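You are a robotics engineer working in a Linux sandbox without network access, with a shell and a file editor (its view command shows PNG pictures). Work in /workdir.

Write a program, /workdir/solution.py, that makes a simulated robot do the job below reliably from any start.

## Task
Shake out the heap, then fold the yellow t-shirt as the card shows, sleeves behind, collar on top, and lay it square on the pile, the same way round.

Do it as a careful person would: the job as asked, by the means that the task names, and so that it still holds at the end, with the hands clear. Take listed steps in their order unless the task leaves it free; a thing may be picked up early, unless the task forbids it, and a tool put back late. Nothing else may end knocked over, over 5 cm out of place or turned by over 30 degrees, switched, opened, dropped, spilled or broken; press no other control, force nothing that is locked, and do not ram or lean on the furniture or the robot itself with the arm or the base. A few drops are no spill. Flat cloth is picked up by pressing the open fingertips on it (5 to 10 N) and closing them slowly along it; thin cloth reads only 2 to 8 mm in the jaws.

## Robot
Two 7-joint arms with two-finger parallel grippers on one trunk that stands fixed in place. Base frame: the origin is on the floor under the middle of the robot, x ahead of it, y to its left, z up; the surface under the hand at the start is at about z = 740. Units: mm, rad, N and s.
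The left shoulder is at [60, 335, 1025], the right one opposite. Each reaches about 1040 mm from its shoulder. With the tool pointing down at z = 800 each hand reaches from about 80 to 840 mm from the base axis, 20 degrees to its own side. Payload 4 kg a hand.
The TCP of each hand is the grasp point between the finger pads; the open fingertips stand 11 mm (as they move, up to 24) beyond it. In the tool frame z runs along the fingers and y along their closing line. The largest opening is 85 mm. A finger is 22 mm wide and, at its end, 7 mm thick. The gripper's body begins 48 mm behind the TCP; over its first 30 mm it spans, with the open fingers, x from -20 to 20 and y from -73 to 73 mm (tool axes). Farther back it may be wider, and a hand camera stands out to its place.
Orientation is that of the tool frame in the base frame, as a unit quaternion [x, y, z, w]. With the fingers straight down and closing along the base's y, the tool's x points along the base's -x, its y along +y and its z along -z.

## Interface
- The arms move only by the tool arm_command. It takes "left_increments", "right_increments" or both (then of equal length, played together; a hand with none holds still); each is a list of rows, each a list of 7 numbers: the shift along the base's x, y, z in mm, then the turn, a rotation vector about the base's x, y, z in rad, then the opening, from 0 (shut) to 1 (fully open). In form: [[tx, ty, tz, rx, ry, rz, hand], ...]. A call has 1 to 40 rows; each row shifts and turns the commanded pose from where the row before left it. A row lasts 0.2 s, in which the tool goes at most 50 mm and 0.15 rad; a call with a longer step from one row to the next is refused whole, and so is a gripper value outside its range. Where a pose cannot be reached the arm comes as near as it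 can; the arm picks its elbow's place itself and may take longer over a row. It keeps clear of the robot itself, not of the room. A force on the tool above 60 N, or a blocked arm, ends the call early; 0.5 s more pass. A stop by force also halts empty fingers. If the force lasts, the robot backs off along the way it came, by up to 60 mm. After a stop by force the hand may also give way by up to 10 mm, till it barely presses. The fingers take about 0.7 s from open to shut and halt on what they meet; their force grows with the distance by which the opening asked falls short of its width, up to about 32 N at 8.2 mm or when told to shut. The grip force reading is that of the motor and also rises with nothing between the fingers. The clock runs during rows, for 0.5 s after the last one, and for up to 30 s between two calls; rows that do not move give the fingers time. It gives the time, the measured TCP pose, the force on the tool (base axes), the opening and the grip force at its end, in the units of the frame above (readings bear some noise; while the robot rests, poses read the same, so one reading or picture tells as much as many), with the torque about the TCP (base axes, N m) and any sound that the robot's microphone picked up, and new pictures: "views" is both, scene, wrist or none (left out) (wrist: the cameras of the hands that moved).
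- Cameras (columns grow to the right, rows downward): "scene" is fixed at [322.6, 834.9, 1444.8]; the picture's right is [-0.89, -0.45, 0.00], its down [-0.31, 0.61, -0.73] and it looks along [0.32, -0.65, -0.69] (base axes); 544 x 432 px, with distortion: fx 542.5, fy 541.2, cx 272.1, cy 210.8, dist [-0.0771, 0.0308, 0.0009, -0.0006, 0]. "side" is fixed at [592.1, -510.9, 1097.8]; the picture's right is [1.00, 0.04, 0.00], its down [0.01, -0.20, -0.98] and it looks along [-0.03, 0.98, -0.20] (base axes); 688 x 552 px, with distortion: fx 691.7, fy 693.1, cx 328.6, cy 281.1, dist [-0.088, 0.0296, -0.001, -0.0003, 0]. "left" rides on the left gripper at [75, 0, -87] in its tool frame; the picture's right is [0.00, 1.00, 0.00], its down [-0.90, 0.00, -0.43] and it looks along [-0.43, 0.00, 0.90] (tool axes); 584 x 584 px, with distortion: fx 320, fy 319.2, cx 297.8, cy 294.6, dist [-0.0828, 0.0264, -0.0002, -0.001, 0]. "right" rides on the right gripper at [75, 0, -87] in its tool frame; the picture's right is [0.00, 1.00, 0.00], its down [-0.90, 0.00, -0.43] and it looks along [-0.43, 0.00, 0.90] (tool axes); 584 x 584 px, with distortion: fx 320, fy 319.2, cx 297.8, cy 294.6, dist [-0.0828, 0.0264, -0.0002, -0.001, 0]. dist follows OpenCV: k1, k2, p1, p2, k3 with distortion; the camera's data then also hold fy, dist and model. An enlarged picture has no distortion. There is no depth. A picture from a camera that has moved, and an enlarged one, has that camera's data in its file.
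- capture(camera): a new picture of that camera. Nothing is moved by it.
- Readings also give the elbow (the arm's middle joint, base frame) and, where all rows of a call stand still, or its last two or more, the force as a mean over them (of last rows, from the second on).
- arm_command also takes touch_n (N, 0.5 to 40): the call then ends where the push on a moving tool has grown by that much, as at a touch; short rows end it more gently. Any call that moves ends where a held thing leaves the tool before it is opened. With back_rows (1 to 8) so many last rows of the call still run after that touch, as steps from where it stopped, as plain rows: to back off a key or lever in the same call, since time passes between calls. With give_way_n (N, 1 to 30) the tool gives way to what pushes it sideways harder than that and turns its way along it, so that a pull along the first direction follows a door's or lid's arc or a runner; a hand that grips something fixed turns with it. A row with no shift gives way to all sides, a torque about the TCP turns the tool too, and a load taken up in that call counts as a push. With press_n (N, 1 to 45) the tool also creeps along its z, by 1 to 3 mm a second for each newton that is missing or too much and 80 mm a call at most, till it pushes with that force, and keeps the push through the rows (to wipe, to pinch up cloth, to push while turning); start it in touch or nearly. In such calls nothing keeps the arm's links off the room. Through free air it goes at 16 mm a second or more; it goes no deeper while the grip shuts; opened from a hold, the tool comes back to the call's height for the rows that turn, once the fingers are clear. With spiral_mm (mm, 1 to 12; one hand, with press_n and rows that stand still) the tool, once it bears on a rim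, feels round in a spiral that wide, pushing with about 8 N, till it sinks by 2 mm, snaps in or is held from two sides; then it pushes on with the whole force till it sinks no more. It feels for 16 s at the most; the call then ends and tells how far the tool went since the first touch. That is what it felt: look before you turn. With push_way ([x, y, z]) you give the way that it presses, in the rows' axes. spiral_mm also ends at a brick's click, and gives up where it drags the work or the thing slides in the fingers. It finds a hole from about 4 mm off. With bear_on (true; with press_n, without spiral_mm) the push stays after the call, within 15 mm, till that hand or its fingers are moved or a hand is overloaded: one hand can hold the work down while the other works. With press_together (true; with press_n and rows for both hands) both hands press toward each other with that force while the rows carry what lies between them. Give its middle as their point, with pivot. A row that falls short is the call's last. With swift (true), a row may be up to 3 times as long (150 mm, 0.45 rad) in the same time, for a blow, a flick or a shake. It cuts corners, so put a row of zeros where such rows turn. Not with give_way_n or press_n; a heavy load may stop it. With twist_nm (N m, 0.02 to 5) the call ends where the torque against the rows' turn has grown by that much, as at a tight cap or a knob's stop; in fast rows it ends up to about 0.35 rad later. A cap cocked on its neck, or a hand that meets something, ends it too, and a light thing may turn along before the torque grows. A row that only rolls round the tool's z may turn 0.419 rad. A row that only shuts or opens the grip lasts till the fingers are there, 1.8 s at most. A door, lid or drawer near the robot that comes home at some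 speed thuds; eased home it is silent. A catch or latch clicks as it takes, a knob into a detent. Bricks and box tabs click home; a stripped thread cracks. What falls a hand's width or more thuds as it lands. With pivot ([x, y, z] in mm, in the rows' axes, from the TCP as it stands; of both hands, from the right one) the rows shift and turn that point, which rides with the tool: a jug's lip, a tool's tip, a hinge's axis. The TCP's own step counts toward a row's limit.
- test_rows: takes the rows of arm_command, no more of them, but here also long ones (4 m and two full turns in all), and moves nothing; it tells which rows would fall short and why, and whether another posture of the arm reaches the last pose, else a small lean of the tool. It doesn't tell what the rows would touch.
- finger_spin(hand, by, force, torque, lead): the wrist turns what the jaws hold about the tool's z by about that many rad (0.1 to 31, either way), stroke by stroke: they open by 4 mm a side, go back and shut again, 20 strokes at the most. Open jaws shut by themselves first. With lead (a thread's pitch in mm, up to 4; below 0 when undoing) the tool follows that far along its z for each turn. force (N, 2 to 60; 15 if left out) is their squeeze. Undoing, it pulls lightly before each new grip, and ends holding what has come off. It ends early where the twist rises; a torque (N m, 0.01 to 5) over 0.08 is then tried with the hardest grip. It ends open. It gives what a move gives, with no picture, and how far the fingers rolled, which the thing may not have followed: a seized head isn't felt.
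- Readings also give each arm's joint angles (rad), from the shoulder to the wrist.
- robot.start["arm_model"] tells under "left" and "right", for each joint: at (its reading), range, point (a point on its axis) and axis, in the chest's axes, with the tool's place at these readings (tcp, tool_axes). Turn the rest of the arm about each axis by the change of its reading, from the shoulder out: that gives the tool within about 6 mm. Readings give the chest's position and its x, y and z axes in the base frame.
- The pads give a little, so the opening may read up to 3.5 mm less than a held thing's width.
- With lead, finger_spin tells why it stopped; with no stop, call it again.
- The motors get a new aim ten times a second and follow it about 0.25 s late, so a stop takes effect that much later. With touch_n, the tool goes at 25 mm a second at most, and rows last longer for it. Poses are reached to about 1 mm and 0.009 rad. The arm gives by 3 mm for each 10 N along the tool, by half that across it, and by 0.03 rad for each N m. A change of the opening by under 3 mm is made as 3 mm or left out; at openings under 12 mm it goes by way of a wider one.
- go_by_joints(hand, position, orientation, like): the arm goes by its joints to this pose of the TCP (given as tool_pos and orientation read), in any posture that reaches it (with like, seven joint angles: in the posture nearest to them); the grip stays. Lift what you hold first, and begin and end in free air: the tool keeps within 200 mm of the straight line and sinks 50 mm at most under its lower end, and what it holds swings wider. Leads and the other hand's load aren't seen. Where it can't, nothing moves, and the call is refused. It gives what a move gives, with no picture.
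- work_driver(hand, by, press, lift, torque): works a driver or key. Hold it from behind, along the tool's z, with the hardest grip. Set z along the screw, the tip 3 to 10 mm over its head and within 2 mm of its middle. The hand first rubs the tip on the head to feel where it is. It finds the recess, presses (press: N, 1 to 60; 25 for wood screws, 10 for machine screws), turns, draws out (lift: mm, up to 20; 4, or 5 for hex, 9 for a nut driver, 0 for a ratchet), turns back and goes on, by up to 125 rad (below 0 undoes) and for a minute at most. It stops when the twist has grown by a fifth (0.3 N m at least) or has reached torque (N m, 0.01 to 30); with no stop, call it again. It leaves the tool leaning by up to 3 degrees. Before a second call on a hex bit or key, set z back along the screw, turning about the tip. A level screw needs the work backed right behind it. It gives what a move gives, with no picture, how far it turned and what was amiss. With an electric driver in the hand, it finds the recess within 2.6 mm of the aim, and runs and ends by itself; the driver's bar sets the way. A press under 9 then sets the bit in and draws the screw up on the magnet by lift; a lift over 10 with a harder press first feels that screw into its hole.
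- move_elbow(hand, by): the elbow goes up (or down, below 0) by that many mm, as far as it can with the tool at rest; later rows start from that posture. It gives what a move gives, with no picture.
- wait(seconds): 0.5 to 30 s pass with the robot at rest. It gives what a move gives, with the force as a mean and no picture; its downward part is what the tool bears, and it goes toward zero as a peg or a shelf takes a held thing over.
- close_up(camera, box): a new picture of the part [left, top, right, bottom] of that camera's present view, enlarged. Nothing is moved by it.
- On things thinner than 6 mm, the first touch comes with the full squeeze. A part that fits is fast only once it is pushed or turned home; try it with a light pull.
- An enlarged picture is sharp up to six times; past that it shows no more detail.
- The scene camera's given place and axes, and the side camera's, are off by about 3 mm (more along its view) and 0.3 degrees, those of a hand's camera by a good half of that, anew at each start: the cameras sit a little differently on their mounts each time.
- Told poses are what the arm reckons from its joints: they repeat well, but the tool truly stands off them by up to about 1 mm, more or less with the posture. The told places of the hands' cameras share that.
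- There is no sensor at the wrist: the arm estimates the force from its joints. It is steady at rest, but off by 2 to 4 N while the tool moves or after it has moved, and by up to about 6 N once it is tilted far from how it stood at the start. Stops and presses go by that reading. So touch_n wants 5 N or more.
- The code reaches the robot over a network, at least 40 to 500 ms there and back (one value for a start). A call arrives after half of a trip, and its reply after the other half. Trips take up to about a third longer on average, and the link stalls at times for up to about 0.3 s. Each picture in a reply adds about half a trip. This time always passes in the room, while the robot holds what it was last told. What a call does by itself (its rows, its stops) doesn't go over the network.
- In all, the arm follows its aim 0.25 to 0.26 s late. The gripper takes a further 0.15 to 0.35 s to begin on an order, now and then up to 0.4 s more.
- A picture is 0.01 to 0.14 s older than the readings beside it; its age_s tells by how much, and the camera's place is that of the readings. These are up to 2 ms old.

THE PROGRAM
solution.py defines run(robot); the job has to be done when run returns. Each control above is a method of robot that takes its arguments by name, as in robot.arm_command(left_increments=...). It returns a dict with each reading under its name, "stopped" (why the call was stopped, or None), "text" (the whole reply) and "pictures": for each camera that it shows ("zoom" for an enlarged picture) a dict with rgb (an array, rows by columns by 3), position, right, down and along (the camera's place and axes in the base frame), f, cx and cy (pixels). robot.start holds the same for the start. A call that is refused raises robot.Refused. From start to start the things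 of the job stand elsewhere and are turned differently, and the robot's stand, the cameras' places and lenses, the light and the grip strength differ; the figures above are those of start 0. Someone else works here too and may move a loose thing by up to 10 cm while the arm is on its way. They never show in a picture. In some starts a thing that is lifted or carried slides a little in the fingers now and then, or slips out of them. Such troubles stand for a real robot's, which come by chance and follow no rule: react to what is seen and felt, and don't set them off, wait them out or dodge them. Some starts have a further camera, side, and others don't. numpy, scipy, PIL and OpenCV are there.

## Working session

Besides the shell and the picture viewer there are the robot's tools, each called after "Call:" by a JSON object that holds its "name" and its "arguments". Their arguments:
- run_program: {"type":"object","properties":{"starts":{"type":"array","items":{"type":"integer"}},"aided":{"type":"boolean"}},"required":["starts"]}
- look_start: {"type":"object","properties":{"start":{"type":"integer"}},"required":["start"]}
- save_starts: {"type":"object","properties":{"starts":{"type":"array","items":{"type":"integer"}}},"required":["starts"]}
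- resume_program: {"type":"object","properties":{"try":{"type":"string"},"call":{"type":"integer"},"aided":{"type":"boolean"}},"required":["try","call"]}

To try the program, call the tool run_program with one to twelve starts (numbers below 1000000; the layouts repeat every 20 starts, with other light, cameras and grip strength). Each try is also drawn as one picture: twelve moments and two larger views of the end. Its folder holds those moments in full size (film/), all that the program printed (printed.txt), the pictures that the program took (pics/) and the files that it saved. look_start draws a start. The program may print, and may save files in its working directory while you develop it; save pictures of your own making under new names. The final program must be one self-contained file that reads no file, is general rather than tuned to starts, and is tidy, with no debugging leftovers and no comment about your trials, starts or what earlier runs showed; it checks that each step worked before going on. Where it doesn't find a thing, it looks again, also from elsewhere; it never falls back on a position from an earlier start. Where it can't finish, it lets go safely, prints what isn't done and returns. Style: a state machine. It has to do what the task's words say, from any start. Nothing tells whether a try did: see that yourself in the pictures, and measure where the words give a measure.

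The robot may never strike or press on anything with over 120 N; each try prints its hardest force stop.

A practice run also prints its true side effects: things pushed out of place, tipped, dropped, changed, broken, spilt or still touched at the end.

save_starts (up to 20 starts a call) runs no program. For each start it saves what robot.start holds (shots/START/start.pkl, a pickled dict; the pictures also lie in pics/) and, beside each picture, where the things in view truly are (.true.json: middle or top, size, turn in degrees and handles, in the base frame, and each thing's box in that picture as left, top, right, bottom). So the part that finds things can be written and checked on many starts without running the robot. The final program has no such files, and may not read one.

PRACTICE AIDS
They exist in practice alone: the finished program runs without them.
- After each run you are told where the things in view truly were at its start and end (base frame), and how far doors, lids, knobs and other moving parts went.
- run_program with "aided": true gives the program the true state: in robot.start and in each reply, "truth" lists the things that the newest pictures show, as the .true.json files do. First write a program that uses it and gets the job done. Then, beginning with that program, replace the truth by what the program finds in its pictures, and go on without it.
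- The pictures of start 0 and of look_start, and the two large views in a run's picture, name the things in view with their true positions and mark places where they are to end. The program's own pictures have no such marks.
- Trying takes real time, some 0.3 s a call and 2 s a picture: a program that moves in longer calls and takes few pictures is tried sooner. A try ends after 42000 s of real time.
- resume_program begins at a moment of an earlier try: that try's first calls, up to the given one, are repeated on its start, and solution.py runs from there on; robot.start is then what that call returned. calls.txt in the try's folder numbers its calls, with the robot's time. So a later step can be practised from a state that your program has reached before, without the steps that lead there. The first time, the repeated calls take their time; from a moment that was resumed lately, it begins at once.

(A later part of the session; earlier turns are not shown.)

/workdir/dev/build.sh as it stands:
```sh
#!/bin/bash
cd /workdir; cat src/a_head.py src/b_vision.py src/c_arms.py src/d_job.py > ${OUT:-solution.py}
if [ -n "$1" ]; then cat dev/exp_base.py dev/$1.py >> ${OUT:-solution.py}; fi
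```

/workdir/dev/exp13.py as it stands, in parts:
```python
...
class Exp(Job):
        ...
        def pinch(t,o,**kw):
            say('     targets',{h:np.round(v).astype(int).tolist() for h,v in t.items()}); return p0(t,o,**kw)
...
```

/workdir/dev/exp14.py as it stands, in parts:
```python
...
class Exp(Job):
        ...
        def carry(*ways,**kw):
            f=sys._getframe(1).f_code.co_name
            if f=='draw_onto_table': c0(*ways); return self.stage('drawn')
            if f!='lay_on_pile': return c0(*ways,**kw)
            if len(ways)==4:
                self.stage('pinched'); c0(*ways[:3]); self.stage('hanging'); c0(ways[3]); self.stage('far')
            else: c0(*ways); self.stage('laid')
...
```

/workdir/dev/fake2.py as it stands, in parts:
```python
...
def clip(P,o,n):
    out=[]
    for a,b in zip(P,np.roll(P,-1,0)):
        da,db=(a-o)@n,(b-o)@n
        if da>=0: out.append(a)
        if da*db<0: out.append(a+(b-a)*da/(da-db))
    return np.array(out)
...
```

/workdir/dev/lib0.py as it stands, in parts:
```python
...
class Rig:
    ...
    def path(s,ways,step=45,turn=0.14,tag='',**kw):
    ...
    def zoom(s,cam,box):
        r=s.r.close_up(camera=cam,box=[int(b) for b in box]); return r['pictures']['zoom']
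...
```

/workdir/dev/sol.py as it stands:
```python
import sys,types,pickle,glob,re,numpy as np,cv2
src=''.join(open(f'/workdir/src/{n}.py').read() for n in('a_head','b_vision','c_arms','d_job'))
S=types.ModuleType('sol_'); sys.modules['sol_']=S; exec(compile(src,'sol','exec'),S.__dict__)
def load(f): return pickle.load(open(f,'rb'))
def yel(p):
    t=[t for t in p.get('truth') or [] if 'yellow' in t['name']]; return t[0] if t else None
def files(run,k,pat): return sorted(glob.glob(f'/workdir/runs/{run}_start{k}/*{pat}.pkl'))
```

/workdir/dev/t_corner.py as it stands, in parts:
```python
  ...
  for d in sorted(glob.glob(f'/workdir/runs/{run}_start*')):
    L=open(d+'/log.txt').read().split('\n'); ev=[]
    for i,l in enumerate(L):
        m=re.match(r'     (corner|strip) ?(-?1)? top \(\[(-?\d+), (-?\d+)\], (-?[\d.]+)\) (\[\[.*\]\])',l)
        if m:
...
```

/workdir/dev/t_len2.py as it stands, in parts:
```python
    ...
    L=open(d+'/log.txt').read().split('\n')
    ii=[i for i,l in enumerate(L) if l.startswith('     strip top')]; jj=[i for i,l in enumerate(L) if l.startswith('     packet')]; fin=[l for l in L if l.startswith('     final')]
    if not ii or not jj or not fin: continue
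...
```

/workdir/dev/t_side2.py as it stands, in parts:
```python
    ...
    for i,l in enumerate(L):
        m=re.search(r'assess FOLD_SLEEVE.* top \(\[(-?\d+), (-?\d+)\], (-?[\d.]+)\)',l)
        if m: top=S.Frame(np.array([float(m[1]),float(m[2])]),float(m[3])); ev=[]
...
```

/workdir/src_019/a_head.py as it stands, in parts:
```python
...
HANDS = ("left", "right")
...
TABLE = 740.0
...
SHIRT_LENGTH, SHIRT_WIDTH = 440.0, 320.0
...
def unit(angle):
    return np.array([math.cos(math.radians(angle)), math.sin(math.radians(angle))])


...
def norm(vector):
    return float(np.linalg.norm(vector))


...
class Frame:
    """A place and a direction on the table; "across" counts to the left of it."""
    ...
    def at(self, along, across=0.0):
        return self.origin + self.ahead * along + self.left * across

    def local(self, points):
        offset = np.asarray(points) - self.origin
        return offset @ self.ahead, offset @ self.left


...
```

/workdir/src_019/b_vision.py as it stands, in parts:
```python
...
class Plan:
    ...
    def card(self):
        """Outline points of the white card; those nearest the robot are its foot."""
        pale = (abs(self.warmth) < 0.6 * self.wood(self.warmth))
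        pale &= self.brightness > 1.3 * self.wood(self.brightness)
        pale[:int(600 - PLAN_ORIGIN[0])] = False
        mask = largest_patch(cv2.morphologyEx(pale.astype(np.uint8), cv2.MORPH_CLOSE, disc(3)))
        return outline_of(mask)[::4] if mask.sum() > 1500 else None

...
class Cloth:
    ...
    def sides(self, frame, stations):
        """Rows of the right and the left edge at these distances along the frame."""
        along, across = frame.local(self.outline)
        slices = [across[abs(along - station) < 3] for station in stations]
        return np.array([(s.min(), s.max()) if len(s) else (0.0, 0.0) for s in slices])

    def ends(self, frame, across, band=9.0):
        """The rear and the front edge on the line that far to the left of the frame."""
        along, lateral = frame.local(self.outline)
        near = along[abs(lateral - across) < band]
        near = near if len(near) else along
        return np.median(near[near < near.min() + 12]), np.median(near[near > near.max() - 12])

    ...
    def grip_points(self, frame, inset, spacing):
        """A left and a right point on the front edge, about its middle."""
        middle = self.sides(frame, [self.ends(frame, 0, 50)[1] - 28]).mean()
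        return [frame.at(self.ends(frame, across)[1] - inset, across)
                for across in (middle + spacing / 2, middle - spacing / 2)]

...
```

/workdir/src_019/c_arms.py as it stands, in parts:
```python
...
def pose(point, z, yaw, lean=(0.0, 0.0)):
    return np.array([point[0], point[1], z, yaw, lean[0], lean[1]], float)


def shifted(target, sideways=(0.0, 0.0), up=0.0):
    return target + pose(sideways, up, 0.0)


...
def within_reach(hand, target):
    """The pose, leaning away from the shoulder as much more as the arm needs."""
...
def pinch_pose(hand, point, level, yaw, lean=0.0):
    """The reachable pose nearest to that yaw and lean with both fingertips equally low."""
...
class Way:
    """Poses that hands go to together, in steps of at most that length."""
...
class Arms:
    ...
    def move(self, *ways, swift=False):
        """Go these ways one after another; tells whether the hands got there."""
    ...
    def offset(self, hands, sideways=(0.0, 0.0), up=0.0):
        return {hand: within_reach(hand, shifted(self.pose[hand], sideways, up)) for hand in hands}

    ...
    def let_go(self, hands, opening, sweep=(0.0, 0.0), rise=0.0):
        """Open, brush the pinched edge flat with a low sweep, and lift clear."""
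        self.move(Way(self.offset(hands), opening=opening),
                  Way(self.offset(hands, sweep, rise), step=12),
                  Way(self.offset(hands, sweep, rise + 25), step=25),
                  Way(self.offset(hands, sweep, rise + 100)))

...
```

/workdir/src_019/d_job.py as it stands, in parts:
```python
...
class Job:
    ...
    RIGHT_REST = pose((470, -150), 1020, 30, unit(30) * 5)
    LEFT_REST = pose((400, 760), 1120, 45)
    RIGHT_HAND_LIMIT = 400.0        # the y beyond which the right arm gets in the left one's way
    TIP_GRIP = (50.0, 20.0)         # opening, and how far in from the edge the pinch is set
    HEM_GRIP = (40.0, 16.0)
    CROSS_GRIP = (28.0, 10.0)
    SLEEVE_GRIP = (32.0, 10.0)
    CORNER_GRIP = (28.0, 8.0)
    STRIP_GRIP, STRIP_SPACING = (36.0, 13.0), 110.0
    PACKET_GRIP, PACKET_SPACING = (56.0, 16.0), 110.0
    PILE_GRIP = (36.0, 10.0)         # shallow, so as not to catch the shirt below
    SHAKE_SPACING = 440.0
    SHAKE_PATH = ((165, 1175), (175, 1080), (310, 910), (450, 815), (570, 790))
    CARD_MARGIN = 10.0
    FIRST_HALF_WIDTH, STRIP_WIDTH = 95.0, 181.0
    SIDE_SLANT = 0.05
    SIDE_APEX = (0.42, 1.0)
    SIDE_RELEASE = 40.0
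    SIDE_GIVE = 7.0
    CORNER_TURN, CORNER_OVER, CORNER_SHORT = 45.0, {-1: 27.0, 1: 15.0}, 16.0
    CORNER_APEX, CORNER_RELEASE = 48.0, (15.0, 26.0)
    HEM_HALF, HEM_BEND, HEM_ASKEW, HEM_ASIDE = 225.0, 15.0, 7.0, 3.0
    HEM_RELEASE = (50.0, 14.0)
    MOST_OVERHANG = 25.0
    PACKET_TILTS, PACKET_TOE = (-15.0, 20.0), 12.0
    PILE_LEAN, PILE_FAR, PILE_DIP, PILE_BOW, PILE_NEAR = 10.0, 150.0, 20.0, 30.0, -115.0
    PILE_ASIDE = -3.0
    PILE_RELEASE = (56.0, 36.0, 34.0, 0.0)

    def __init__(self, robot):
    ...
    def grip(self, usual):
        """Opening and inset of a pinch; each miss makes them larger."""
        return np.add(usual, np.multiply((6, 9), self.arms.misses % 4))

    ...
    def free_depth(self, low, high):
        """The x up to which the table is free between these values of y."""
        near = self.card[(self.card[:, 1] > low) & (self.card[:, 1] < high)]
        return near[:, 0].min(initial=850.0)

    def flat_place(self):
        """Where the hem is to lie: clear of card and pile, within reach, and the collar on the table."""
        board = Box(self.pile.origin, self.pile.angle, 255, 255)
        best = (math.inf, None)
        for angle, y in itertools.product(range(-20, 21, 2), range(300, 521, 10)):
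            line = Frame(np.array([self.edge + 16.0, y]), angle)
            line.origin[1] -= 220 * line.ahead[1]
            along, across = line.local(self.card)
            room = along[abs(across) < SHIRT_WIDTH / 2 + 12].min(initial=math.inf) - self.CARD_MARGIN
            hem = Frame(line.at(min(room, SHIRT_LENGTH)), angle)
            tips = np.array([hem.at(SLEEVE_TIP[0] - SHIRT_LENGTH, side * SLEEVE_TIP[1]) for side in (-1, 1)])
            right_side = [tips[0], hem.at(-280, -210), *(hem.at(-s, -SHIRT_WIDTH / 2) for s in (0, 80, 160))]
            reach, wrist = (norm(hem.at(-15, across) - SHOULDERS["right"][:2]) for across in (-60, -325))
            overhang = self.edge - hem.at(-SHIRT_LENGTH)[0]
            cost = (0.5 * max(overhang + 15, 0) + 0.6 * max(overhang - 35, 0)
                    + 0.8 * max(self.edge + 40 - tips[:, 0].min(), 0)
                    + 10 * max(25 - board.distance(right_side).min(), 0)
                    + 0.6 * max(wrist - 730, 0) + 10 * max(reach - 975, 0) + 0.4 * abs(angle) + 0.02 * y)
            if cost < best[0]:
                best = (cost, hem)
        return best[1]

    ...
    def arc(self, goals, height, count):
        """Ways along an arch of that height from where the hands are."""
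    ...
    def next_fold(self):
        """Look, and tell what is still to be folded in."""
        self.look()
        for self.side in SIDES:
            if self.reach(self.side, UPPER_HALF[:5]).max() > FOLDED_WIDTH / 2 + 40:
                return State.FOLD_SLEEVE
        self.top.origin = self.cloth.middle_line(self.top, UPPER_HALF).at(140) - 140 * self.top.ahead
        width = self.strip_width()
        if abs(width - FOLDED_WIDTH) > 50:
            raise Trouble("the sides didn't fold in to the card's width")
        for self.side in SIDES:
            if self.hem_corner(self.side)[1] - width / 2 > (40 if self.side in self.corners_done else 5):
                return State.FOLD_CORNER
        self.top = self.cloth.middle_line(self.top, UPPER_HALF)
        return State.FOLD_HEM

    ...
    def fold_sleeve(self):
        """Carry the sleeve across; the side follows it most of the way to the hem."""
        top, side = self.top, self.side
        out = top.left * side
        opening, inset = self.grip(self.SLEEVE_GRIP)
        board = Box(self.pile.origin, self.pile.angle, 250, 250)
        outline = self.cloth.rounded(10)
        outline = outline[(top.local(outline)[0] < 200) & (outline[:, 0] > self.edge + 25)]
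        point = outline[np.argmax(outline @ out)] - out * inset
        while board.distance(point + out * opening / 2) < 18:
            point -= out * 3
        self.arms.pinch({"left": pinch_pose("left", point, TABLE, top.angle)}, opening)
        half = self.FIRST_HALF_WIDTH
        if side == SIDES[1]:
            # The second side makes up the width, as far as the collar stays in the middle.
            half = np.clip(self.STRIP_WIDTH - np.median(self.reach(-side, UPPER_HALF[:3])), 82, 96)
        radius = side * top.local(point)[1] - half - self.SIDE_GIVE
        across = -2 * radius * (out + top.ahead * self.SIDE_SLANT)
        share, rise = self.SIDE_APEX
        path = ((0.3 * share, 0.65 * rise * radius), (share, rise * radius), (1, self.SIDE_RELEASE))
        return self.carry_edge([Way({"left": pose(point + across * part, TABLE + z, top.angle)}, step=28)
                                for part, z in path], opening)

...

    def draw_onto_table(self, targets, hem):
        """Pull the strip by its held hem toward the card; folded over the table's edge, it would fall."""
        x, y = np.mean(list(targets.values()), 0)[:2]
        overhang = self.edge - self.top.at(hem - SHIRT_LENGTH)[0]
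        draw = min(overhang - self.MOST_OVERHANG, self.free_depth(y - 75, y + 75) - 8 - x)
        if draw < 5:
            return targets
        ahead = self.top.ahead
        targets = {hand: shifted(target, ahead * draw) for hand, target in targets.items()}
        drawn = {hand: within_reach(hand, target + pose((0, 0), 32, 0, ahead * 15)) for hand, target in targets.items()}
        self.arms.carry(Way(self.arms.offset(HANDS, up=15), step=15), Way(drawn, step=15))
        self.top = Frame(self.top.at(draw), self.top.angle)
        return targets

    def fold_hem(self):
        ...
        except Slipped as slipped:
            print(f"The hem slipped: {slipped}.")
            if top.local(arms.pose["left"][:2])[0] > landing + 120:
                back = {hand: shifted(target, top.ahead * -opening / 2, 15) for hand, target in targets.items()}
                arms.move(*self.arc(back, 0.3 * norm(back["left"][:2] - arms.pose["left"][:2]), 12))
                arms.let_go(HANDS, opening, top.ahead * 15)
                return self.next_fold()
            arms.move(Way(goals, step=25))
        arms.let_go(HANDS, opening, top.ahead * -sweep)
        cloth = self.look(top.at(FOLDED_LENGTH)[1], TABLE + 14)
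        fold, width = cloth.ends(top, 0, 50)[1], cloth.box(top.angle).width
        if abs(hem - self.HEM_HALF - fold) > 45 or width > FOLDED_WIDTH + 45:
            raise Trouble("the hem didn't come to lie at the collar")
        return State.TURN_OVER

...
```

```bash
cd /workdir/dev; python3 - <<'EOF'
from sol import *
for d in sorted(glob.glob('/workdir/runs/01[4579]_start*')):
    L=open(d+'/log.txt').read().split('\n')
    tr=[eval(l[l.index('{'):]) for l in L if l.startswith('     truth') and 'inspect' in l]; fin=[l for l in L if l.startswith('     final')]
    if not tr or not fin: continue
    F=eval(fin[-1][11:fin[-1].index(')')+1]); B=S.Frame(np.array(F[0],float),F[1]); t=tr[0]
    ii=[i for i,l in enumerate(L) if l.startswith('     strip top')][-1]; m=re.search(r'\(\[(-?\d+), (-?\d+)\], (-?[\d.]+)\)',L[ii]); top=S.Frame(np.array([float(m[1]),float(m[2])]),float(m[3]))
    t0=[eval(l[l.index('{'):]) for l in L[:ii] if l.startswith('     truth')][-1]
    ti=[eval(l[l.index('{'):]) for l in L if l.startswith('     truth') and 'assess' in l][-1]; m=[re.search(r'assess FOLD_SLEEVE.* top \(\[(-?\d+), (-?\d+)\], (-?[\d.]+)\)',l) for l in L]; m=[x for x in m if x][-1]; top0=S.Frame(np.array([float(m[1]),float(m[2])]),float(m[3]))
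    print(d.split('/')[-1],F[2:], 'neck flat',round(top0.local(np.array(ti['neck'][:2],float))[1]),'strip',round(top.local(np.array(t0['neck'][:2],float))[1]),'final',np.round(B.local(np.array(t['neck'][:2],float))),'top_z',t['top_z'])
EOF
```

```text
017_start10 (240, 186) neck flat -10 strip -10 final [112.  -5.] top_z 840.0
017_start8 (219, 201) neck flat -4 strip -5 final [79. 17.] top_z 835.0
019_start121 (225, 187) neck flat -1 strip 2 final [101.   5.] top_z 833.0
019_start122 (227, 182) neck flat -1 strip -5 final [96.  6.] top_z 834.0
019_start123 (221, 191) neck flat -2 strip -14 final [96. -8.] top_z 833.0
019_start124 (214, 184) neck flat -6 strip 9 final [96. 14.] top_z 839.0
019_start133 (217, 187) neck flat 4 strip 12 final [96. -3.] top_z 835.0
019_start134 (224, 174) neck flat -2 strip 8 final [94. 18.] top_z 835.0
019_start136 (235, 185) neck flat -10 strip -18 final [102.  -4.] top_z 836.0
019_start138 (243, 204) neck flat 8 strip 7 final [112.  22.] top_z 835.0
019_start139 (228, 205) neck flat 6 strip -11 final [105. -11.] top_z 838.0
019_start140 (223, 175) neck flat -3 strip -4 final [100.   5.] top_z 835.0
019_start148 (228, 193) neck flat -2 strip -10 final [106. -11.] top_z 835.0
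```

```bash
cd /workdir; python3 dev/st.py 019 139,133,134,148,124,121,140,138 inspect_rightzoom 790 850 out/a.png
```

```text
139 [808. 822. 826. 832. 838.]
133 [818. 822. 826. 828. 836.]
134 [810. 816. 820. 826. 830.]
148 [810. 820. 822. 826. 832.]
124 [814. 820. 824. 830. 838.]
121 [812. 822. 826. 828. 834.]
140 [816. 824. 826. 830. 836.]
138 [806. 818. 826. 830. 834.]
```

View /workdir/out/a.png

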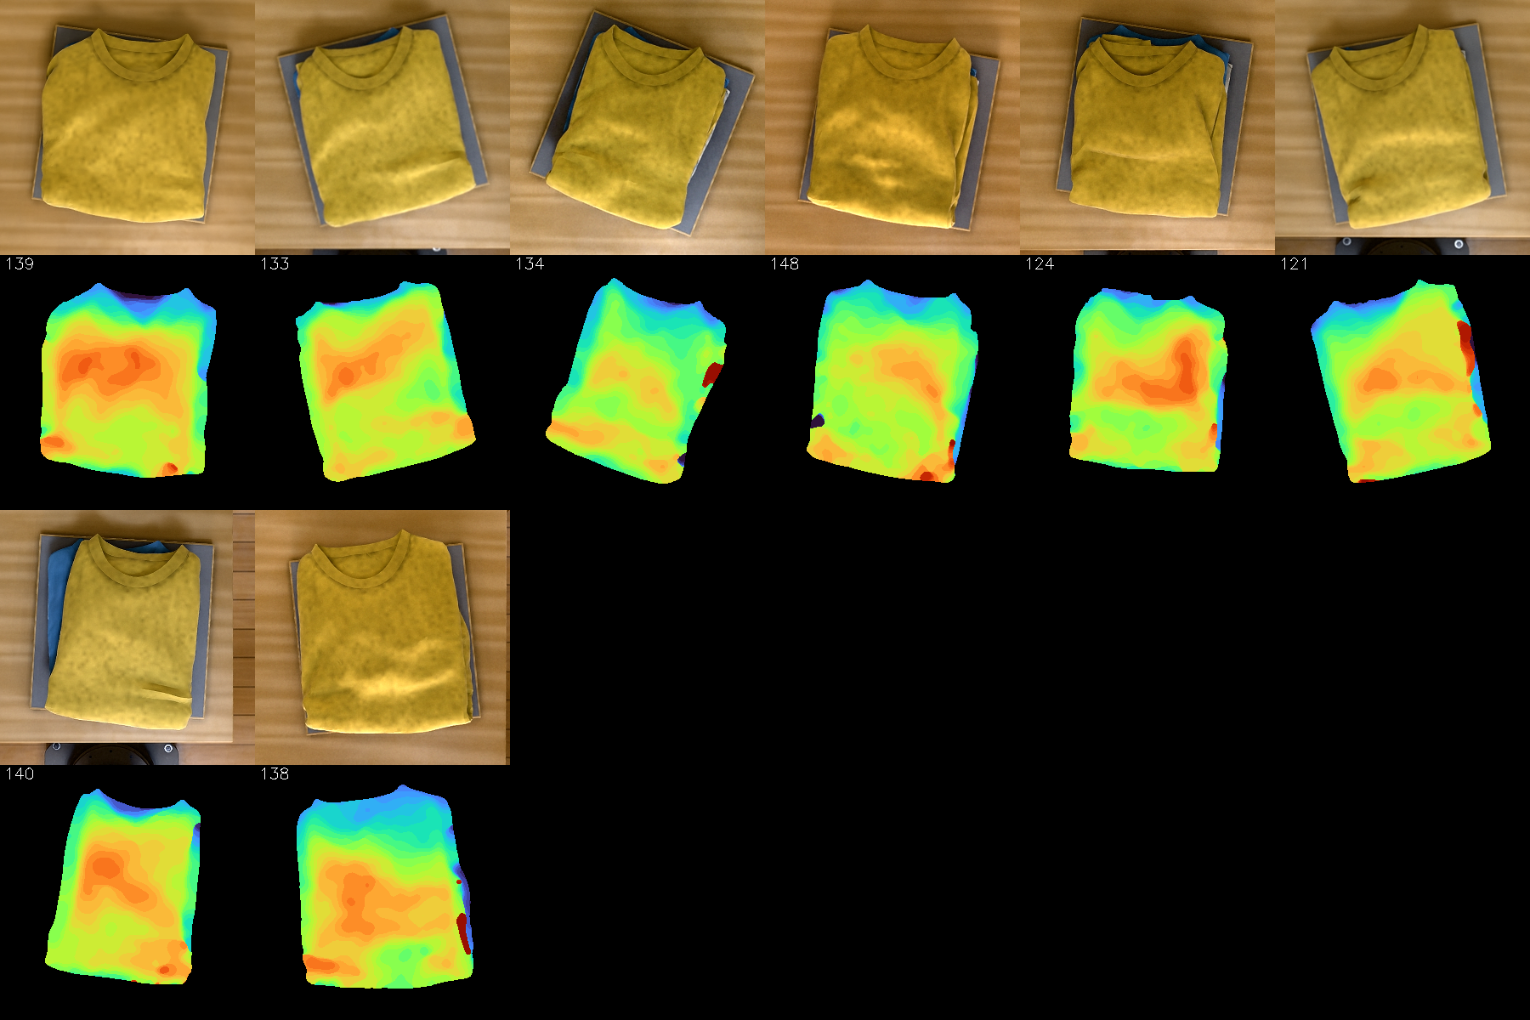

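```bash
cd /workdir/dev; python3 - <<'EOF'
from sol import *
import os
for f in sorted(glob.glob('/workdir/runs/019_start148/*zoom.pkl')):
    p=load(f); c=[t for t in p.get('truth') or [] if 'card' in t['name']]
    print(os.path.basename(f),[{k:v for k,v in t.items() if k in('middle','top','turn','turn_deg','size')} for t in c])
EOF
grep -E "place|^\[spread|^\[fold_corner|^\[fold_hem|assess FOLD|^\[shake" ../runs/019_start148/log.txt | sed -E 's/J\[[^]]*\]//g' | cut -c1-170; for f in ../runs/01[5679]_start*/log.txt; do grep -A1 -E "^\[fold_hem.pinch\].* w(0\.8|1\.[0-7])" $f | sed -E 's/J\[[^]]*\]//g' | cut -c1-150 | sed "s|^|$(basename $(dirname $f)) |"; done
```

```text
01_survey_rightzoom.pkl []
02_survey_rightzoom.pkl []
03_assess_leftzoom.pkl []
04_assess_leftzoom.pkl []
05_assess_leftzoom.pkl []
06_fold_sleeve_leftzoom.pkl []
07_fold_sleeve_leftzoom.pkl []
08_fold_corner_leftzoom.pkl []
09_fold_corner_leftzoom.pkl []
10_fold_hem_leftzoom.pkl []
11_turn_over_rightzoom.pkl []
12_turn_over_rightzoom.pkl []
13_inspect_rightzoom.pkl [{'size': [420.0, 193.0, 265.0]}]
14_inspect_rightzoom.pkl [{'size': [420.0, 193.0, 265.0]}]
     pile ([574, 5], -9.0, 217, 182) 798.1 edge 347.0 place ([785, 338], -14.0)
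[shake.pinch] #15 t=23 real=129 l:[506,521,746] F[-2,-1,2] w50.4 g0  r:[614,340,753] F[1,-1,-2] w50.4 g0 
[shake.pinch] #16 t=30 real=549 l:[506,521,745] F[-3,-1,7] w4.8 g11  r:[613,342,750] F[-4,-3,7] w3.2 g9 
[shake] #17 t=33 real=745 l:[519,526,1181] F[-1,-1,0] w4.4 g11  r:[521,233,1175] F[0,0,0] w3.2 g8 
[shake] #18 t=34 real=789 l:[519,550,1181] F[-1,0,0] w4.4 g11  r:[521,208,1175] F[2,-1,-1] w3.2 g9 
[shake] #19 t=35 real=839 l:[520,576,1181] F[0,-1,-1] w4.4 g11  r:[522,183,1175] F[1,1,0] w3.2 g9 
[shake] #20 t=36 real=882 l:[519,601,1181] F[-1,-1,0] w4.4 g10  r:[521,158,1175] F[0,2,-2] w3.2 g9 
[shake.shake_between] #21 t=39 real=1001 l:[519,601,1181] F[-1,-2,-1] w4.4 g11  r:[521,158,1174] F[0,1,-1] w3.2 g8 
[shake] #22 t=46 real=1216 l:[694,570,786] F[-1,-1,0] w4.4 g10  r:[377,567,780] F[1,-1,0] w3.2 g8 
[shake.let_go] #23 t=48 real=1274 l:[693,571,886] F[2,0,0] w60.4 g0  r:[376,567,880] F[0,0,-1] w60.8 g0 
[spread.pinch] #28 t=59 real=1334 l:[718,335,744] F[-1,-2,1] w39.6 g0  r:[442,295,743] F[0,-4,6] w41.2 g1 
[spread.pinch] #29 t=62 real=1424 l:[720,335,744] F[-2,1,7] w3.2 g36  r:[441,297,746] F[2,0,8] w3.2 g36 
[spread] #30 t=66 real=1572 l:[478,507,1215] F[-1,-1,0] w3.2 g36  r:[481,228,1213] F[0,-1,-1] w3.2 g36 
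[spread.shake_between] #31 t=69 real=1647 l:[478,508,1214] F[0,0,1] w3.2 g36  r:[481,228,1212] F[1,-2,0] w3.2 g36 
[spread] #32 t=73 real=1770 l:[783,481,747] F[0,-1,2] w3.2 g35  r:[717,210,752] F[0,2,6] w3.2 g35 
[spread.let_go] #33 t=76 real=1841 l:[782,480,846] F[0,0,1] w40.0 g0  r:[717,208,845] F[0,0,-2] w40.0 g0 
     assess FOLD_SLEEVE hem ([780, 339], -13.1) face_up False top ([354, 437], -13.1)
[fold_corner.pinch] #54 t=118 real=2520 l:[702,205,749] F[0,0,1] w27.6 g0 
[fold_corner.pinch] #55 t=120 real=2600 l:[703,206,748] F[0,2,6] w2.0 g35 
[fold_corner] #56 t=123 real=2697 l:[758,322,752] F[-1,-1,3] w2.0 g36 
[fold_corner.let_go] #57 t=126 real=2785 l:[764,347,850] F[0,0,0] w28.1 g0 
[fold_corner.look] #58 t=129 real=2797 l:[490,389,1195] F[-1,-1,2] w85.2 g0  r:[469,-154,1013] F[1,-2,0] w85.2 g0 
[fold_corner.pinch] #62 t=135 real=2865 l:[762,498,749] F[-1,1,0] w27.6 g0 
[fold_corner.pinch] #63 t=138 real=2994 l:[763,498,747] F[0,0,6] w1.2 g36 
[fold_corner] #64 t=141 real=3135 l:[784,375,751] F[-1,0,4] w0.0 g29 
[fold_corner.let_go] #65 t=145 real=3226 l:[778,349,850] F[0,1,1] w28.1 g0 
[fold_corner.look] #66 t=148 real=3240 l:[490,390,1195] F[-1,-2,1] w85.2 g0  r:[470,-154,1013] F[0,-2,0] w85.2 g0 
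[fold_hem.pinch] #70 t=153 real=3289 l:[801,384,751] F[-3,0,4] w36.9 g0  r:[767,276,754] F[1,0,2] w36.4 g0 
[fold_hem.pinch] #71 t=156 real=3445 l:[802,384,749] F[-2,1,6] w3.6 g36  r:[768,278,754] F[1,-2,7] w3.2 g35 
[fold_hem] #72 t=159 real=3624 l:[423,485,785] F[-2,1,1] w3.2 g36  r:[390,381,782] F[0,-1,1] w2.8 g35 
[fold_hem.let_go] #73 t=162 real=3783 l:[409,489,885] F[-2,-1,1] w36.0 g0  r:[376,383,881] F[-1,0,-1] w36.0 g0 
[fold_hem.look] #74 t=166 real=3804 l:[490,389,1195] F[-1,-1,0] w84.8 g0  r:[469,-152,1011] F[1,1,1] w85.2 g0 
015_start114 [fold_hem.pinch] #74 t=149 real=3255 l:[771,336,746] F[-1,2,7] w3.6 g32  r:[753,227,752] F[-5,2,6] w1.6 g32 
015_start114 [fold_hem] #75 t=153 real=3403 l:[353,389,785] F[2,1,-2] w3.1 g32  r:[332,280,781] F[-1,0,0] w1.6 g32 
015_start116 [fold_hem.pinch] #66 t=135 real=3177 l:[750,385,747] F[0,-1,6] w2.0 g36  r:[717,277,753] F[-1,1,6] w1.6 g36 
015_start116 [fold_hem] #67 t=138 real=3275 l:[366,441,785] F[1,-3,-1] w2.0 g36  r:[340,336,785] F[-1,1,2] w1.6 g36 
017_start12 [fold_hem.pinch] #91 t=194 real=5001 l:[763,396,746] F[-2,1,6] w2.8 g29  r:[743,285,752] F[-1,1,7] w0.8 g29 
017_start12 [fold_hem.pinch.let_go] #92 t=198 real=5158 l:[763,396,840] F[-1,1,0] w35.6 g0  r:[743,282,845] F[0,1,-1] w35.6 g0 
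017_start12 --
017_start12 [fold_hem.pinch] #98 t=214 real=5513 l:[764,397,746] F[-1,-1,7] w3.6 g29  r:[739,290,753] F[-1,1,7] w1.1 g4 
017_start12 [fold_hem] #99 t=217 real=5673 l:[399,459,785] F[0,0,1] w3.6 g29  r:[372,352,782] F[1,0,-2] w1.1 g3 
017_start8 [fold_hem.pinch] #71 t=146 real=4081 l:[789,353,748] F[-1,1,6] w3.6 g40  r:[756,246,753] F[-3,0,7] w1.7 g40 
017_start8 [fold_hem] #72 t=148 real=4208 l:[680,381,857] F[-3,0,1] w3.6 g40  r:[648,272,860] F[-1,0,-2] w1.7 g40 
017_start8 --
017_start8 [fold_hem.pinch] #82 t=168 real=4970 l:[789,380,747] F[-4,3,6] w2.5 g40  r:[741,282,753] F[-3,0,7] w1.1 g39 
017_start8 [fold_hem] #83 t=172 real=5134 l:[396,460,785] F[0,1,-2] w2.5 g40  r:[361,356,781] F[0,-2,0] w1.1 g40 
019_start131 [fold_hem.pinch] #78 t=173 real=3929 l:[713,381,748] F[-3,3,7] w4.8 g26  r:[722,271,752] F[-2,-3,7] w1.2 g2 
019_start131 [fold_hem.draw_onto_table] #79 t=174 real=4015 l:[734,381,770] F[-2,1,-1] w4.8 g26  r:[747,268,767] F[-2,-3,0] w0.4 g0 
```

```bash
cd /workdir; python3 - <<'EOF'
import re
p='src/d_job.py'; s=open(p).read()
def rep(a,b):
    global s
    assert s.count(a)==1,(s.count(a),a); s=s.replace(a,b)
rep('''    STRIP_GRIP, STRIP_SPACING = (36.0, 13.0), 110.0
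    PACKET_GRIP, PACKET_SPACING = (56.0, 16.0), 110.0''','''    STRIP_GRIP, STRIP_SPACINGS, STRIP_TILTS = (36.0, 13.0), (80.0, 110.0), (-20.0, 28.0)
    PACKET_GRIP, PACKET_SPACING = (56.0, 16.0), 122.0''')
rep('FIRST_HALF_WIDTH, STRIP_WIDTH = 95.0, 181.0','FIRST_HALF_WIDTH, STRIP_WIDTH = 93.0, 177.0')
rep('HEM_ASIDE = 225.0,','HEM_ASIDE = 228.0,')
rep('UPPER_HALF[:3])), 82, 96)','UPPER_HALF[:3])), 78, 94)')
rep('(40 if self.side in self.corners_done else 5)','(40 if self.side in self.corners_done else -5)')
i=s.index('    def draw_onto_table'); j=s.index('        arms.let_go(HANDS, opening, top.ahead * -sweep)')
s=s[:i]+'''    def strip_grips(self, opening, inset):
        """Two points on the strip's end, clear of its sides and of the card, and their inset."""
        cloth, top = self.cloth, self.top
        width = np.ptp(cloth.sides(top, [cloth.ends(top, 0, 50)[1] - 25]))
        spacing = np.clip(width - 50, *self.STRIP_SPACINGS)
        inset += max(opening / 2 + 12 - self.room_ahead(cloth.grip_points(top, inset, spacing)), 0)
        return cloth.grip_points(top, inset, spacing), inset

    def fold_hem(self):
        arms, top = self.arms, self.top
        opening, inset = self.grip(self.STRIP_GRIP)
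        points, inset = self.strip_grips(opening, inset)
        along, across = top.local(points)
        hem, spacing = along.mean() + inset, np.ptp(across)
        targets = {hand: pinch_pose(hand, point, TABLE + 3, top.angle + 90, tilt)
                   for hand, point, tilt in zip(HANDS, points, self.STRIP_TILTS)}
        arms.pinch(targets, opening)
        # Folded over the table's edge, the shirt would fall; so it is first drawn toward the card.
        overhang = self.edge - top.at(hem - SHIRT_LENGTH)[0]
        draw = max(min(overhang - self.MOST_OVERHANG, self.room_ahead(points) - 8), 0)
        top = self.top = Frame(top.at(draw), top.angle)
        height, sweep = self.HEM_RELEASE
        landing = hem - 2 * self.HEM_HALF + self.HEM_BEND + inset + opening / 2
        drawn, goals = {}, {}
        for hand, side, tilt in zip(HANDS, (1, -1), self.STRIP_TILTS):
            targets[hand] = shifted(targets[hand], top.ahead * draw)
            drawn[hand] = within_reach(hand, targets[hand] + pose((0, 0), 32, 0, top.ahead * 15))
            place = top.at(landing + side * self.HEM_ASKEW / 2, self.HEM_ASIDE + side * spacing / 2)
            yaw = 2 * (top.angle + 90) - targets[hand][3]
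            goals[hand] = within_reach(hand, pose(place, TABLE + height, yaw, unit(yaw) * tilt))
        try:
            if draw:
                arms.carry(Way(arms.offset(HANDS, up=15), step=15), Way(drawn, step=15))
            arms.carry(*self.arc(goals, 145 - height / 2, 12))
        except Slipped as slipped:
            print(f"The hem slipped: {slipped}.")
            if top.local(arms.pose["left"][:2])[0] > landing + 120:
                back = {hand: shifted(target, top.ahead * -opening, 15) for hand, target in targets.items()}
                arms.move(*self.arc(back, 0.3 * norm(back["left"][:2] - arms.pose["left"][:2]), 12))
                arms.let_go(HANDS, opening, top.ahead * 15)
                return self.next_fold()
            arms.move(Way(goals, step=25))
'''+s[j:]
rep('''    def flat_place(self):''','''    def room_ahead(self, points):
        """How far the nearest of these points lies short of the card."""
        return min(self.free_depth(y - 20, y + 20) - x for x, y in points)

    def flat_place(self):''')
open(p,'w').write(s)
EOF
sed -n '/def free_depth/,/def flat_place/p' src/d_job.py; cat dev/fake2.py; cat dev/exp13.py
```

```text
    def free_depth(self, low, high):
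        """The x up to which the table is free between these values of y."""
        near = self.card[(self.card[:, 1] > low) & (self.card[:, 1] < high)]
        return near[:, 0].min(initial=850.0)

    def room_ahead(self, points):
        """How far the nearest of these points lies short of the card."""
        return min(self.free_depth(y - 20, y + 20) - x for x, y in points)

    def flat_place(self):
# dry run with a scripted flat-fold shirt and synthetic pictures
import sys,os,pickle,json,copy,math,numpy as np,cv2
sys.path.insert(0,'/workdir/dev')
from fake import *
CARD={0:((769,564),(846,149)),1:((835,615),(705,215)),2:((862,600),(862,180)),3:((815,620),(750,205)),4:((742,530),(790,115)),5:((850,585),(785,175)),6:((797,565),(785,145)),7:((840,605),(730,220)),8:((860,600),(797,185)),9:((790,540),(800,120)),10:((805,595),(750,180)),11:((758,600),(800,190)),12:((813,545),(830,125)),13:((850,630),(722,225)),14:((795,650),(800,235)),15:((790,585),(775,170)),16:((825,520),(830,105)),17:((760,560),(820,145)),18:((745,540),(850,130)),19:((705,575),(800,160))}
HALF=[(0,55),(17,90),(30,150),(92,245),(160,205),(178,160),(440,160)]
SHIRT=np.array(HALF+[(u,-v) for u,v in HALF[::-1]]+[(12,0)],float)
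U=lambda a:np.array([math.cos(math.radians(a)),math.sin(math.radians(a))])
def clip(P,o,n):
    out=[]
    for a,b in zip(P,np.roll(P,-1,0)):
        da,db=(a-o)@n,(b-o)@n
        if da>=0: out.append(a)
        if da*db<0: out.append(a+(b-a)*da/(da-db))
    return np.array(out)
class Fake2(Fake):
    def __init__(s,k,verbose=False):
        Fake.__init__(s,k); s.k=k; s.st['stopped']=None; T=s.start['truth']
        b=[t for t in T if 'blue' in t['name']][0]; s.pile=(np.array(b['centre'][:2]),b['yaw']+90)
        y=[t for t in T if 'yellow' in t['name']][0]; c=np.array(y['own_corners'])[2:,:2]; e=(c[0]-c[1])/np.linalg.norm(c[0]-c[1]); n=np.array([-e[1],e[0]]); m=c.mean(0)
        s.polys=[np.array([c[0]+22*e+12*n,m+30*e+80*n,m-30*e+80*n,c[1]-22*e+12*n,c[1]-22*e-12*n,m-80*n,c[0]+22*e-12*n])]
        s.neck=None; s.z=742; s.held={}; s.phase=0; s.A=k in(0,2,3,4,7,8,12,14,15); s.face_up=not s.A; s.maxz=0
    def tip(s,h): return np.array(s.st[h+'_tool_pos'])+22*Rot.from_quat(s.st[h+'_orientation']).apply([0,0,1.])
    def place(s,hem,ang,cut=0):
        a,l=U(ang),U(ang+90); P=hem+np.outer(SHIRT[:,0]-440,a)+np.outer(SHIRT[:,1],l)
        s.polys=[clip(P,hem-a*(440-cut),a)] if cut else [P]
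        return a,l
    def arm_command(s,**kw):
        before={h:s.tip(h) for h in SH}
        if 'press_n' in kw:
            for h in SH:
                if h+'_increments' in kw: s.held[h]=s.tip(h)[:2]; s.w=85*kw[h+'_increments'][0][6]
        rel=[h for h in s.held if h+'_increments' in kw and 'press_n' not in kw and kw[h+'_increments'][0][6]>0]
        if rel:
            A=np.mean([s.held[h] for h in rel],0); B=np.mean([before[h][:2] for h in rel],0)
            if len(rel)==2: d=before['left'][:2]-before['right'][:2]; ang=math.degrees(math.atan2(d[1],d[0]))-90
            f=sys._getframe(); N=set()
            while f: N.add(f.f_code.co_name); f=f.f_back
            if 'pinch' in N: pass
            elif 'put_down' in N: s.polys=[B+np.array([(0,15),(70,-120),(60,-330),(10,-400),(-70,-300),(-50,-100)],float)]; s.neck=None; s.z=745
            elif len(rel)==1 and len(s.held)==2: del s.held[rel[0]]; st=Fake.arm_command(s,**kw); st['stopped']=None; return st
            elif len(rel)==1 and not N&{'fold_corner','fold_sleeve'}: pass
            elif 'shake' in N:
                a,l=s.place(B+U(ang)*235,ang,150); s.neck=(B+U(ang)*(235-130),ang) if s.A else None; s.z=742
            elif 'spread' in N: s.place(B+U(ang)*34,ang); s.neck=None; s.hem=(B+U(ang)*34,ang); s.z=742
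            elif 'fold_corner' in N:
                hem,ang=s.hem; a,l=U(ang),U(ang+90); g=np.sign((A-hem)@l); s.polys=[P for P in s.polys if abs((P.mean(0)-hem)@l-g*113)>20]
            elif 'fold_sleeve' in N:
                hem,ang=s.hem; a,l=U(ang),U(ang+90); g=np.sign((A-hem)@l); s.polys[0]=clip(s.polys[0],hem+l*g*88,-l*g); s.polys.append(np.array([hem+l*g*85-a*150,hem+l*g*85,hem+l*g*160-a*40]))
            elif 'fold_hem' in N:
                n=(B-A)/np.linalg.norm(B-A); o=(A+B)/2
                if 'fold_hem' in N: o=o+n*s.w/4
                s.polys=[clip(s.polys[0],o,n)]
            else:
                a,l=U(ang),U(ang+90); c=B-a*(37 if 'turn_over' in N else 17)+a*110+l*(12 if 'turn_over' in N else 0); s.polys=[np.array([c+a*i*110+l*j*90 for i,j in((1,1),(1,-1),(-1,-1),(-1,1))])]; s.z=812; s.neck=(c+a*125,ang)
            s.held={}
        st=Fake.arm_command(s,**kw); st['stopped']=None
        for h in SH:
            if st[h+'_grip_width']<=5 and h not in s.held: st[h+'_grip_width']=0.
        return st
    def go_by_joints(s,**kw): print('   go_by_joints',kw['hand']); return s.st
    def cam(s,h):
        q=Rot.from_quat(s.st[h+'_orientation']); p=np.array(s.st[h+'_tool_pos'])
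        return dict(position=p+q.apply([75,0,-87]),right=q.apply([0,1,0.]),down=q.apply([-.9027,0,-.4303]),along=q.apply([-.4303,0,.9027]),f=320.,cx=292.,cy=292.)
    def render(s,c):
        im=np.zeros((584,584,3),np.uint8); im[:]=(90,90,95)
        def px(P,z):
            d=np.column_stack([P,np.broadcast_to(z,len(P))])-c['position']; w=np.maximum(d@c['along'],30)
            return np.int32(np.stack([c['f']*(d@c['right'])/w+c['cx'],c['f']*(d@c['down'])/w+c['cy']],-1)*16)
        fill=lambda P,z,col:cv2.fillPoly(im,[px(np.array(P,float),z)],col,cv2.LINE_AA,4)
        def arc(o,ang,z,col): cv2.polylines(im,[px(np.array([o+60*U(ang+t) for t in range(100,261,5)]),z)],False,col,1,cv2.LINE_AA,4)
        fill([(347,-500),(347,1000),(950,1000),(950,-500)],740,(150,105,65))
        a,b=np.array(CARD[s.k],float); fill([a,b,b+[20,0],a+[20,0]],np.array([740,740,860,860]),(225,225,220))
        o,ang=s.pile; R=lambda L,W:[o+U(ang)*i*L/2+U(ang+90)*j*W/2 for i,j in((1,1),(1,-1),(-1,-1),(-1,1))]
        fill(R(240,240),754,(120,120,120)); fill(R(218,182),796,(60,90,170)); arc(o+U(ang)*120,ang,796,(35,55,110))
        for P in s.polys: fill(P,s.z,(220,190,50))
        if s.neck: arc(*s.neck,s.z,(160,135,35))
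        return {**c,'rgb':np.clip(im+np.random.randn(584,584,3)*2,0,255).astype(np.uint8)}
    def capture(s,camera):
        if camera not in SH: raise Refused('no')
        return {'pictures':{camera:s.render(s.cam(camera))}}
    def close_up(s,camera,box):
        assert 0<=box[0]<box[2]<=584 and 0<=box[1]<box[3]<=584,box
        c=s.cam(camera); g=584/(box[2]-box[0]); c.update(f=c['f']*g,cx=(c['cx']-box[0])*g,cy=(c['cy']-box[1])*g)
        return {'pictures':{'zoom':s.render(c)}}
if __name__=='__main__':
    src=open('/workdir/solution.py').read()
    for k in map(int,sys.argv[1:]):
        d=f'/tmp/dry/{k}'; os.system(f'rm -rf {d}; mkdir -p {d}'); os.chdir(d); g={'__name__':'sol'}
        import types; m=types.ModuleType('sol'); sys.modules['sol']=m; exec(compile(src,'solution.py','exec'),m.__dict__)
        print('==',k); f=Fake2(k); m.run(f); print('   time',round(f.st['time_s']),'calls',f.n,'pile',f.pile)
        if os.path.exists('log.txt'):
            L=open('log.txt').read().split('\n')
            for i,l in enumerate(L):
                if 'WARN' in l: print('  ',L[i-1][:L[i-1].find('t=')],l.strip())


# layout: [(where, nth call there, share of rows, hand)], and whether to stop once the shirt lies flat again
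SL={0:([('shake.shake_between',1,.3,'right')],1),1:([('shake.shake_between',1,.3,'left')],1),
 2:([('spread.shake_between',1,.3,'right')],1),3:([('spread.shake_between',1,.3,'left')],1),
 5:([('spread.shake_between',1,.3,'right')],1),6:([('spread.shake_between',1,.3,'left')],1),
 7:([('spread',1,.4,'right')],1),9:([('spread',2,.6,'left')],1),
 8:([('fold_hem',1,.4,'right')],0),10:([('fold_hem',1,.75,'right')],0),
 11:([('turn_over.lay_on_pile',1,.5,'right')],1),
 12:([('fold_sleeve',1,.4,'left'),('fold_corner',1,.45,'left'),('turn_over.lay_on_pile',2,.3,'left')],1)}
VAR={k:dict(SLIPS=v[0],STOP=v[1]) for k,v in SL.items()}
class Slippy(Spy):
    seen={}
    def arm_command(s,**kw):
        w=_where(); n=s.seen[w]=s.seen.get(w,0)+1
        hit=[x for x in s.job.SLIPS if x[:2]==(w,n)]
        if not hit: return Spy.arm_command(s,**kw)
        _,_,share,hand=hit[0]; s.job.SLIPS.remove(hit[0]); key=hand+'_increments'; m=max(int(len(kw[key])*share),1)
        Spy.arm_command(s,**{k:(v[:m] if k.endswith('increments') else v) for k,v in kw.items()})
        z=[0.]*6; Spy.arm_command(s,**{key:[z+[.45]]*2})
        r=dict(Spy.arm_command(s,**{key:[[0,0,8.,0,0,0,.45],z+[0.],z+[0.]]})); say('     FORCED',hit)
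        r['stopped']=f'forced ({hand} hand): the held thing left the tool'; r['text']=r['stopped']; return r
class Exp(Job):
    SLIPS=[];STOP=0
    MAX_VISITS={State.SHAKE:5,State.SPREAD:6,State.FOLD_SLEEVE:7,State.FOLD_CORNER:7,State.TURN_OVER:3}
    def __init__(self,robot):
        Job.__init__(self,robot); A=self.arms; p0=A.pinch
        def pinch(t,o,**kw):
            say('     targets',{h:np.round(v).astype(int).tolist() for h,v in t.items()}); return p0(t,o,**kw)
        A.pinch=pinch
    def snap(self,*cams):
        for c in cams:
            try: self.robot.capture(camera=c)
            except self.robot.Refused: pass
    def edges(self): return self.cloth.sides(self.top,np.arange(20.,421,40)).round().astype(int).T.tolist()
    def survey(self):
        s=Job.survey(self); k=which(self.pile); v=VAR.get(k,{}); say('     layout',k,v)
        for a,b in v.items(): setattr(self,a,b)
        say('     pile',rr(self.pile),round(self.pile_top,1),'edge',self.edge,'place',rr(self.flat_place())); return s
    def assess(self):
        s=Job.assess(self); say('     assess',s.name,'hem',rr(self.hem),'face_up',self.face_up,'top',rr(self.top),'area',self.cloth.area)
        if s is State.FOLD_SLEEVE and self.STOP and not self.SLIPS: print('flat again'); return State.DONE
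        if time.time()-_T0>9500: print('out of time'); return State.DONE
        return s
    def fold_sleeve(self):
        say('     sleeve',self.side,self.edges()); return Job.fold_sleeve(self)
    def fold_corner(self):
        say('     corner',self.side,'top',rr(self.top),self.edges()); return Job.fold_corner(self)
    def fold_hem(self):
        say('     strip top',rr(self.top),self.edges())
        s=Job.fold_hem(self); say('     packet',rr(self.cloth.box(self.top.angle))); return s
    def inspect(self):
        say('     pile',rr(self.pile),round(self.pile_top,1))
        s=Job.inspect(self); b=self.cloth.box(self.pile.angle)
        say('     final',rr(b),np.round(self.pile.local(b.origin)),round(wrap(b.angle-self.pile.angle),1))
        self.view_pile(self.pile.origin+[0,-90]); self.snap('side','scene')
        return s
_nk=Cloth.neckline
def _neckline(self,frame):
    v=_nk(self,frame); say('     neckline',round(v,2),round(frame.angle)); return v
Cloth.neckline=_neckline
def run(robot):
    j=Exp(Slippy(robot)); j.robot.job=j
    try: j.run()
    except Exception: say(traceback.format_exc()); print('CRASH',traceback.format_exc()[-60:])
```

```bash
cd /workdir; cat dev/exp12.py; dev/build.sh exp12; python3 dev/fake2.py 19 13 2 18 4 2>&1 | grep -v -E "j2|sing|go_by" | cut -c1-160 | head -40; grep -h -E "targets|fold_hem" /tmp/dry/19/log.txt | tail -9 | cut -c1-200; grep -n "gap" dev/fake.py | cut -c1-400
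```

```text
VAR={}
class Exp(Job):
    MAX_VISITS={State.SHAKE:3,State.SPREAD:4,State.FOLD_SLEEVE:5,State.FOLD_CORNER:5,State.TURN_OVER:3}
    def __init__(self,robot):
        Job.__init__(self,robot); A=self.arms; p0=A.pinch
        def pinch(t,o,**kw):
            say('     targets',{h:np.round(v).astype(int).tolist() for h,v in t.items()}); return p0(t,o,**kw)
        A.pinch=pinch
    def snap(self,*cams):
        for c in cams:
            try: self.robot.capture(camera=c)
            except self.robot.Refused: pass
    def edges(self): return self.cloth.sides(self.top,np.arange(20.,421,40)).round().astype(int).T.tolist()
    def survey(self):
        s=Job.survey(self); k=which(self.pile); v=VAR.get(k,{}); say('     layout',k,v)
        for a,b in v.items(): setattr(self,a,b)
        say('     pile',rr(self.pile),round(self.pile_top,1),'edge',self.edge,'place',rr(self.flat_place())); return s
    def assess(self):
        s=Job.assess(self); say('     assess',s.name,'hem',rr(self.hem),'face_up',self.face_up,'top',rr(self.top))
        return s
    def fold_sleeve(self):
        say('     sleeve',self.side,self.edges()); return Job.fold_sleeve(self)
    def fold_corner(self):
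        say('     corner',self.side,'top',rr(self.top),self.edges()); return Job.fold_corner(self)
    def fold_hem(self):
        say('     strip top',rr(self.top),self.edges())
        s=Job.fold_hem(self); say('     packet',rr(self.cloth.box(self.top.angle))); return s
    def inspect(self):
        say('     pile',rr(self.pile),round(self.pile_top,1))
        s=Job.inspect(self); b=self.cloth.box(self.pile.angle)
        say('     final',rr(b),np.round(self.pile.local(b.origin)),round(wrap(b.angle-self.pile.angle),1))
        self.view_pile(self.pile.origin+[0,-90]); self.snap('side','scene')
        return s
_nk=Cloth.neckline
def _neckline(self,frame):
    v=_nk(self,frame); say('     neckline',round(v,2),round(frame.angle)); return v
Cloth.neckline=_neckline
def run(robot):
    j=Exp(Spy(robot)); j.robot.job=j
    try: j.run()
    except Exception: say(traceback.format_exc()); print('CRASH',traceback.format_exc()[-60:])
== 19
The shirt is 178 x 217 mm, 10 mm and 1 degrees off the pile.
   time 146 calls 59 pile (array([552.,  -5.]), -7.0)
== 13
The shirt is 179 x 218 mm, 10 mm and 0 degrees off the pile.
   time 148 calls 58 pile (array([526.,  -3.]), 15.0)
== 2
The shirt is 179 x 218 mm, 10 mm and 0 degrees off the pile.
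   time 144 calls 58 pile (array([613.,  -4.]), 10.0)
   [spread.pinch] #32  > WARN {'gap': (-52, 'upper', 'fore', 11, 16)}
   [spread.pinch] #33  > WARN {'gap': (-11, 'upper', 'fore', 6, 7)}
   [spread] #34  > WARN {'gap': (-31, 'upper', 'fore', 1, 17)}
== 18
The shirt is 178 x 218 mm, 10 mm and 1 degrees off the pile.
   time 147 calls 59 pile (array([607., -14.]), 7.0)
== 4
The shirt is 179 x 217 mm, 10 mm and 0 degrees off the pile.
   time 143 calls 59 pile (array([536.,  -6.]), -7.0)
   [spread.pinch] #32  > WARN {'gap': (-46, 'upper', 'fore', 11, 16)}
   [spread.pinch] #33  > WARN {'gap': (-9, 'upper', 'fore', 0, 7)}
   [spread] #34  > WARN {'gap': (-29, 'upper', 'fore', 1, 17)}
     targets {'left': [649, 520, 740, 0, 28, 0]}
     targets {'left': [677, 425, 743, 90, 0, -20], 'right': [677, 315, 743, 84, 5, 50]}
[fold_hem.pinch] #70 t=108 real=4 l:[677,425,754] F[0,0,0] w36.0 g0 J[-0.4,0.2,0.3,1.5,-0.1,1.5,-2.4] r:[677,315,758] F[0,0,0] w36.0 g0 J[0.9,0.4,0.1,1.3,-0.0,1.4,2.3]
[fold_hem.pinch] #71 t=110 real=4 l:[677,425,754] F[0,0,0] w5.0 g0 J[-0.4,0.2,0.3,1.5,-0.1,1.5,-2.4] r:[677,315,758] F[0,0,0] w5.0 g0 J[0.9,0.4,0.1,1.3,-0.0,1.4,2.3]
[fold_hem] #72 t=112 real=4 l:[727,425,775] F[0,0,0] w5.0 g0 J[-0.4,0.2,0.3,1.5,-0.1,1.5,-2.4] r:[727,315,775] F[0,0,0] w5.0 g0 J[0.9,0.4,0.1,1.3,-0.0,1.4,2.3]
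[fold_hem] #73 t=115 real=4 l:[334,428,790] F[0,0,0] w5.0 g0 J[-0.4,0.2,0.3,1.5,-0.1,1.5,-2.4] r:[327,318,790] F[0,0,0] w5.0 g0 J[0.9,0.4,0.1,1.3,-0.0,1.4,2.3]
[fold_hem.let_go] #74 t=116 real=4 l:[320,428,890] F[0,0,0] w36.0 g0 J[-0.4,0.2,0.3,1.5,-0.1,1.5,-2.4] r:[313,318,890] F[0,0,0] w36.0 g0 J[0.9,0.4,0.1,1.3,-0.0,1.4,2.3]
[fold_hem.look] #75 t=119 real=4 l:[492,370,1200] F[0,0,0] w85.0 g0 J[-0.4,0.2,0.3,1.5,-0.1,1.5,-2.4] r:[470,-150,1020] F[0,0,0] w85.0 g0 J[0.9,0.4,0.1,1.3,-0.0,1.4,2.3]
     targets {'left': [481, 431, 748, 90, 0, -16], 'right': [480, 309, 748, 90, 0, 20]}
45:            if D.min()<25 and D.min()<warn.get('gap',(99,))[0]: warn['gap']=(round(D.min()),S['left'][a][2],S['right'][b][2],i,n)
```

```bash
cd /workdir; cp -r src src_020; dev/build.sh exp12
```

```text
(no output)
```

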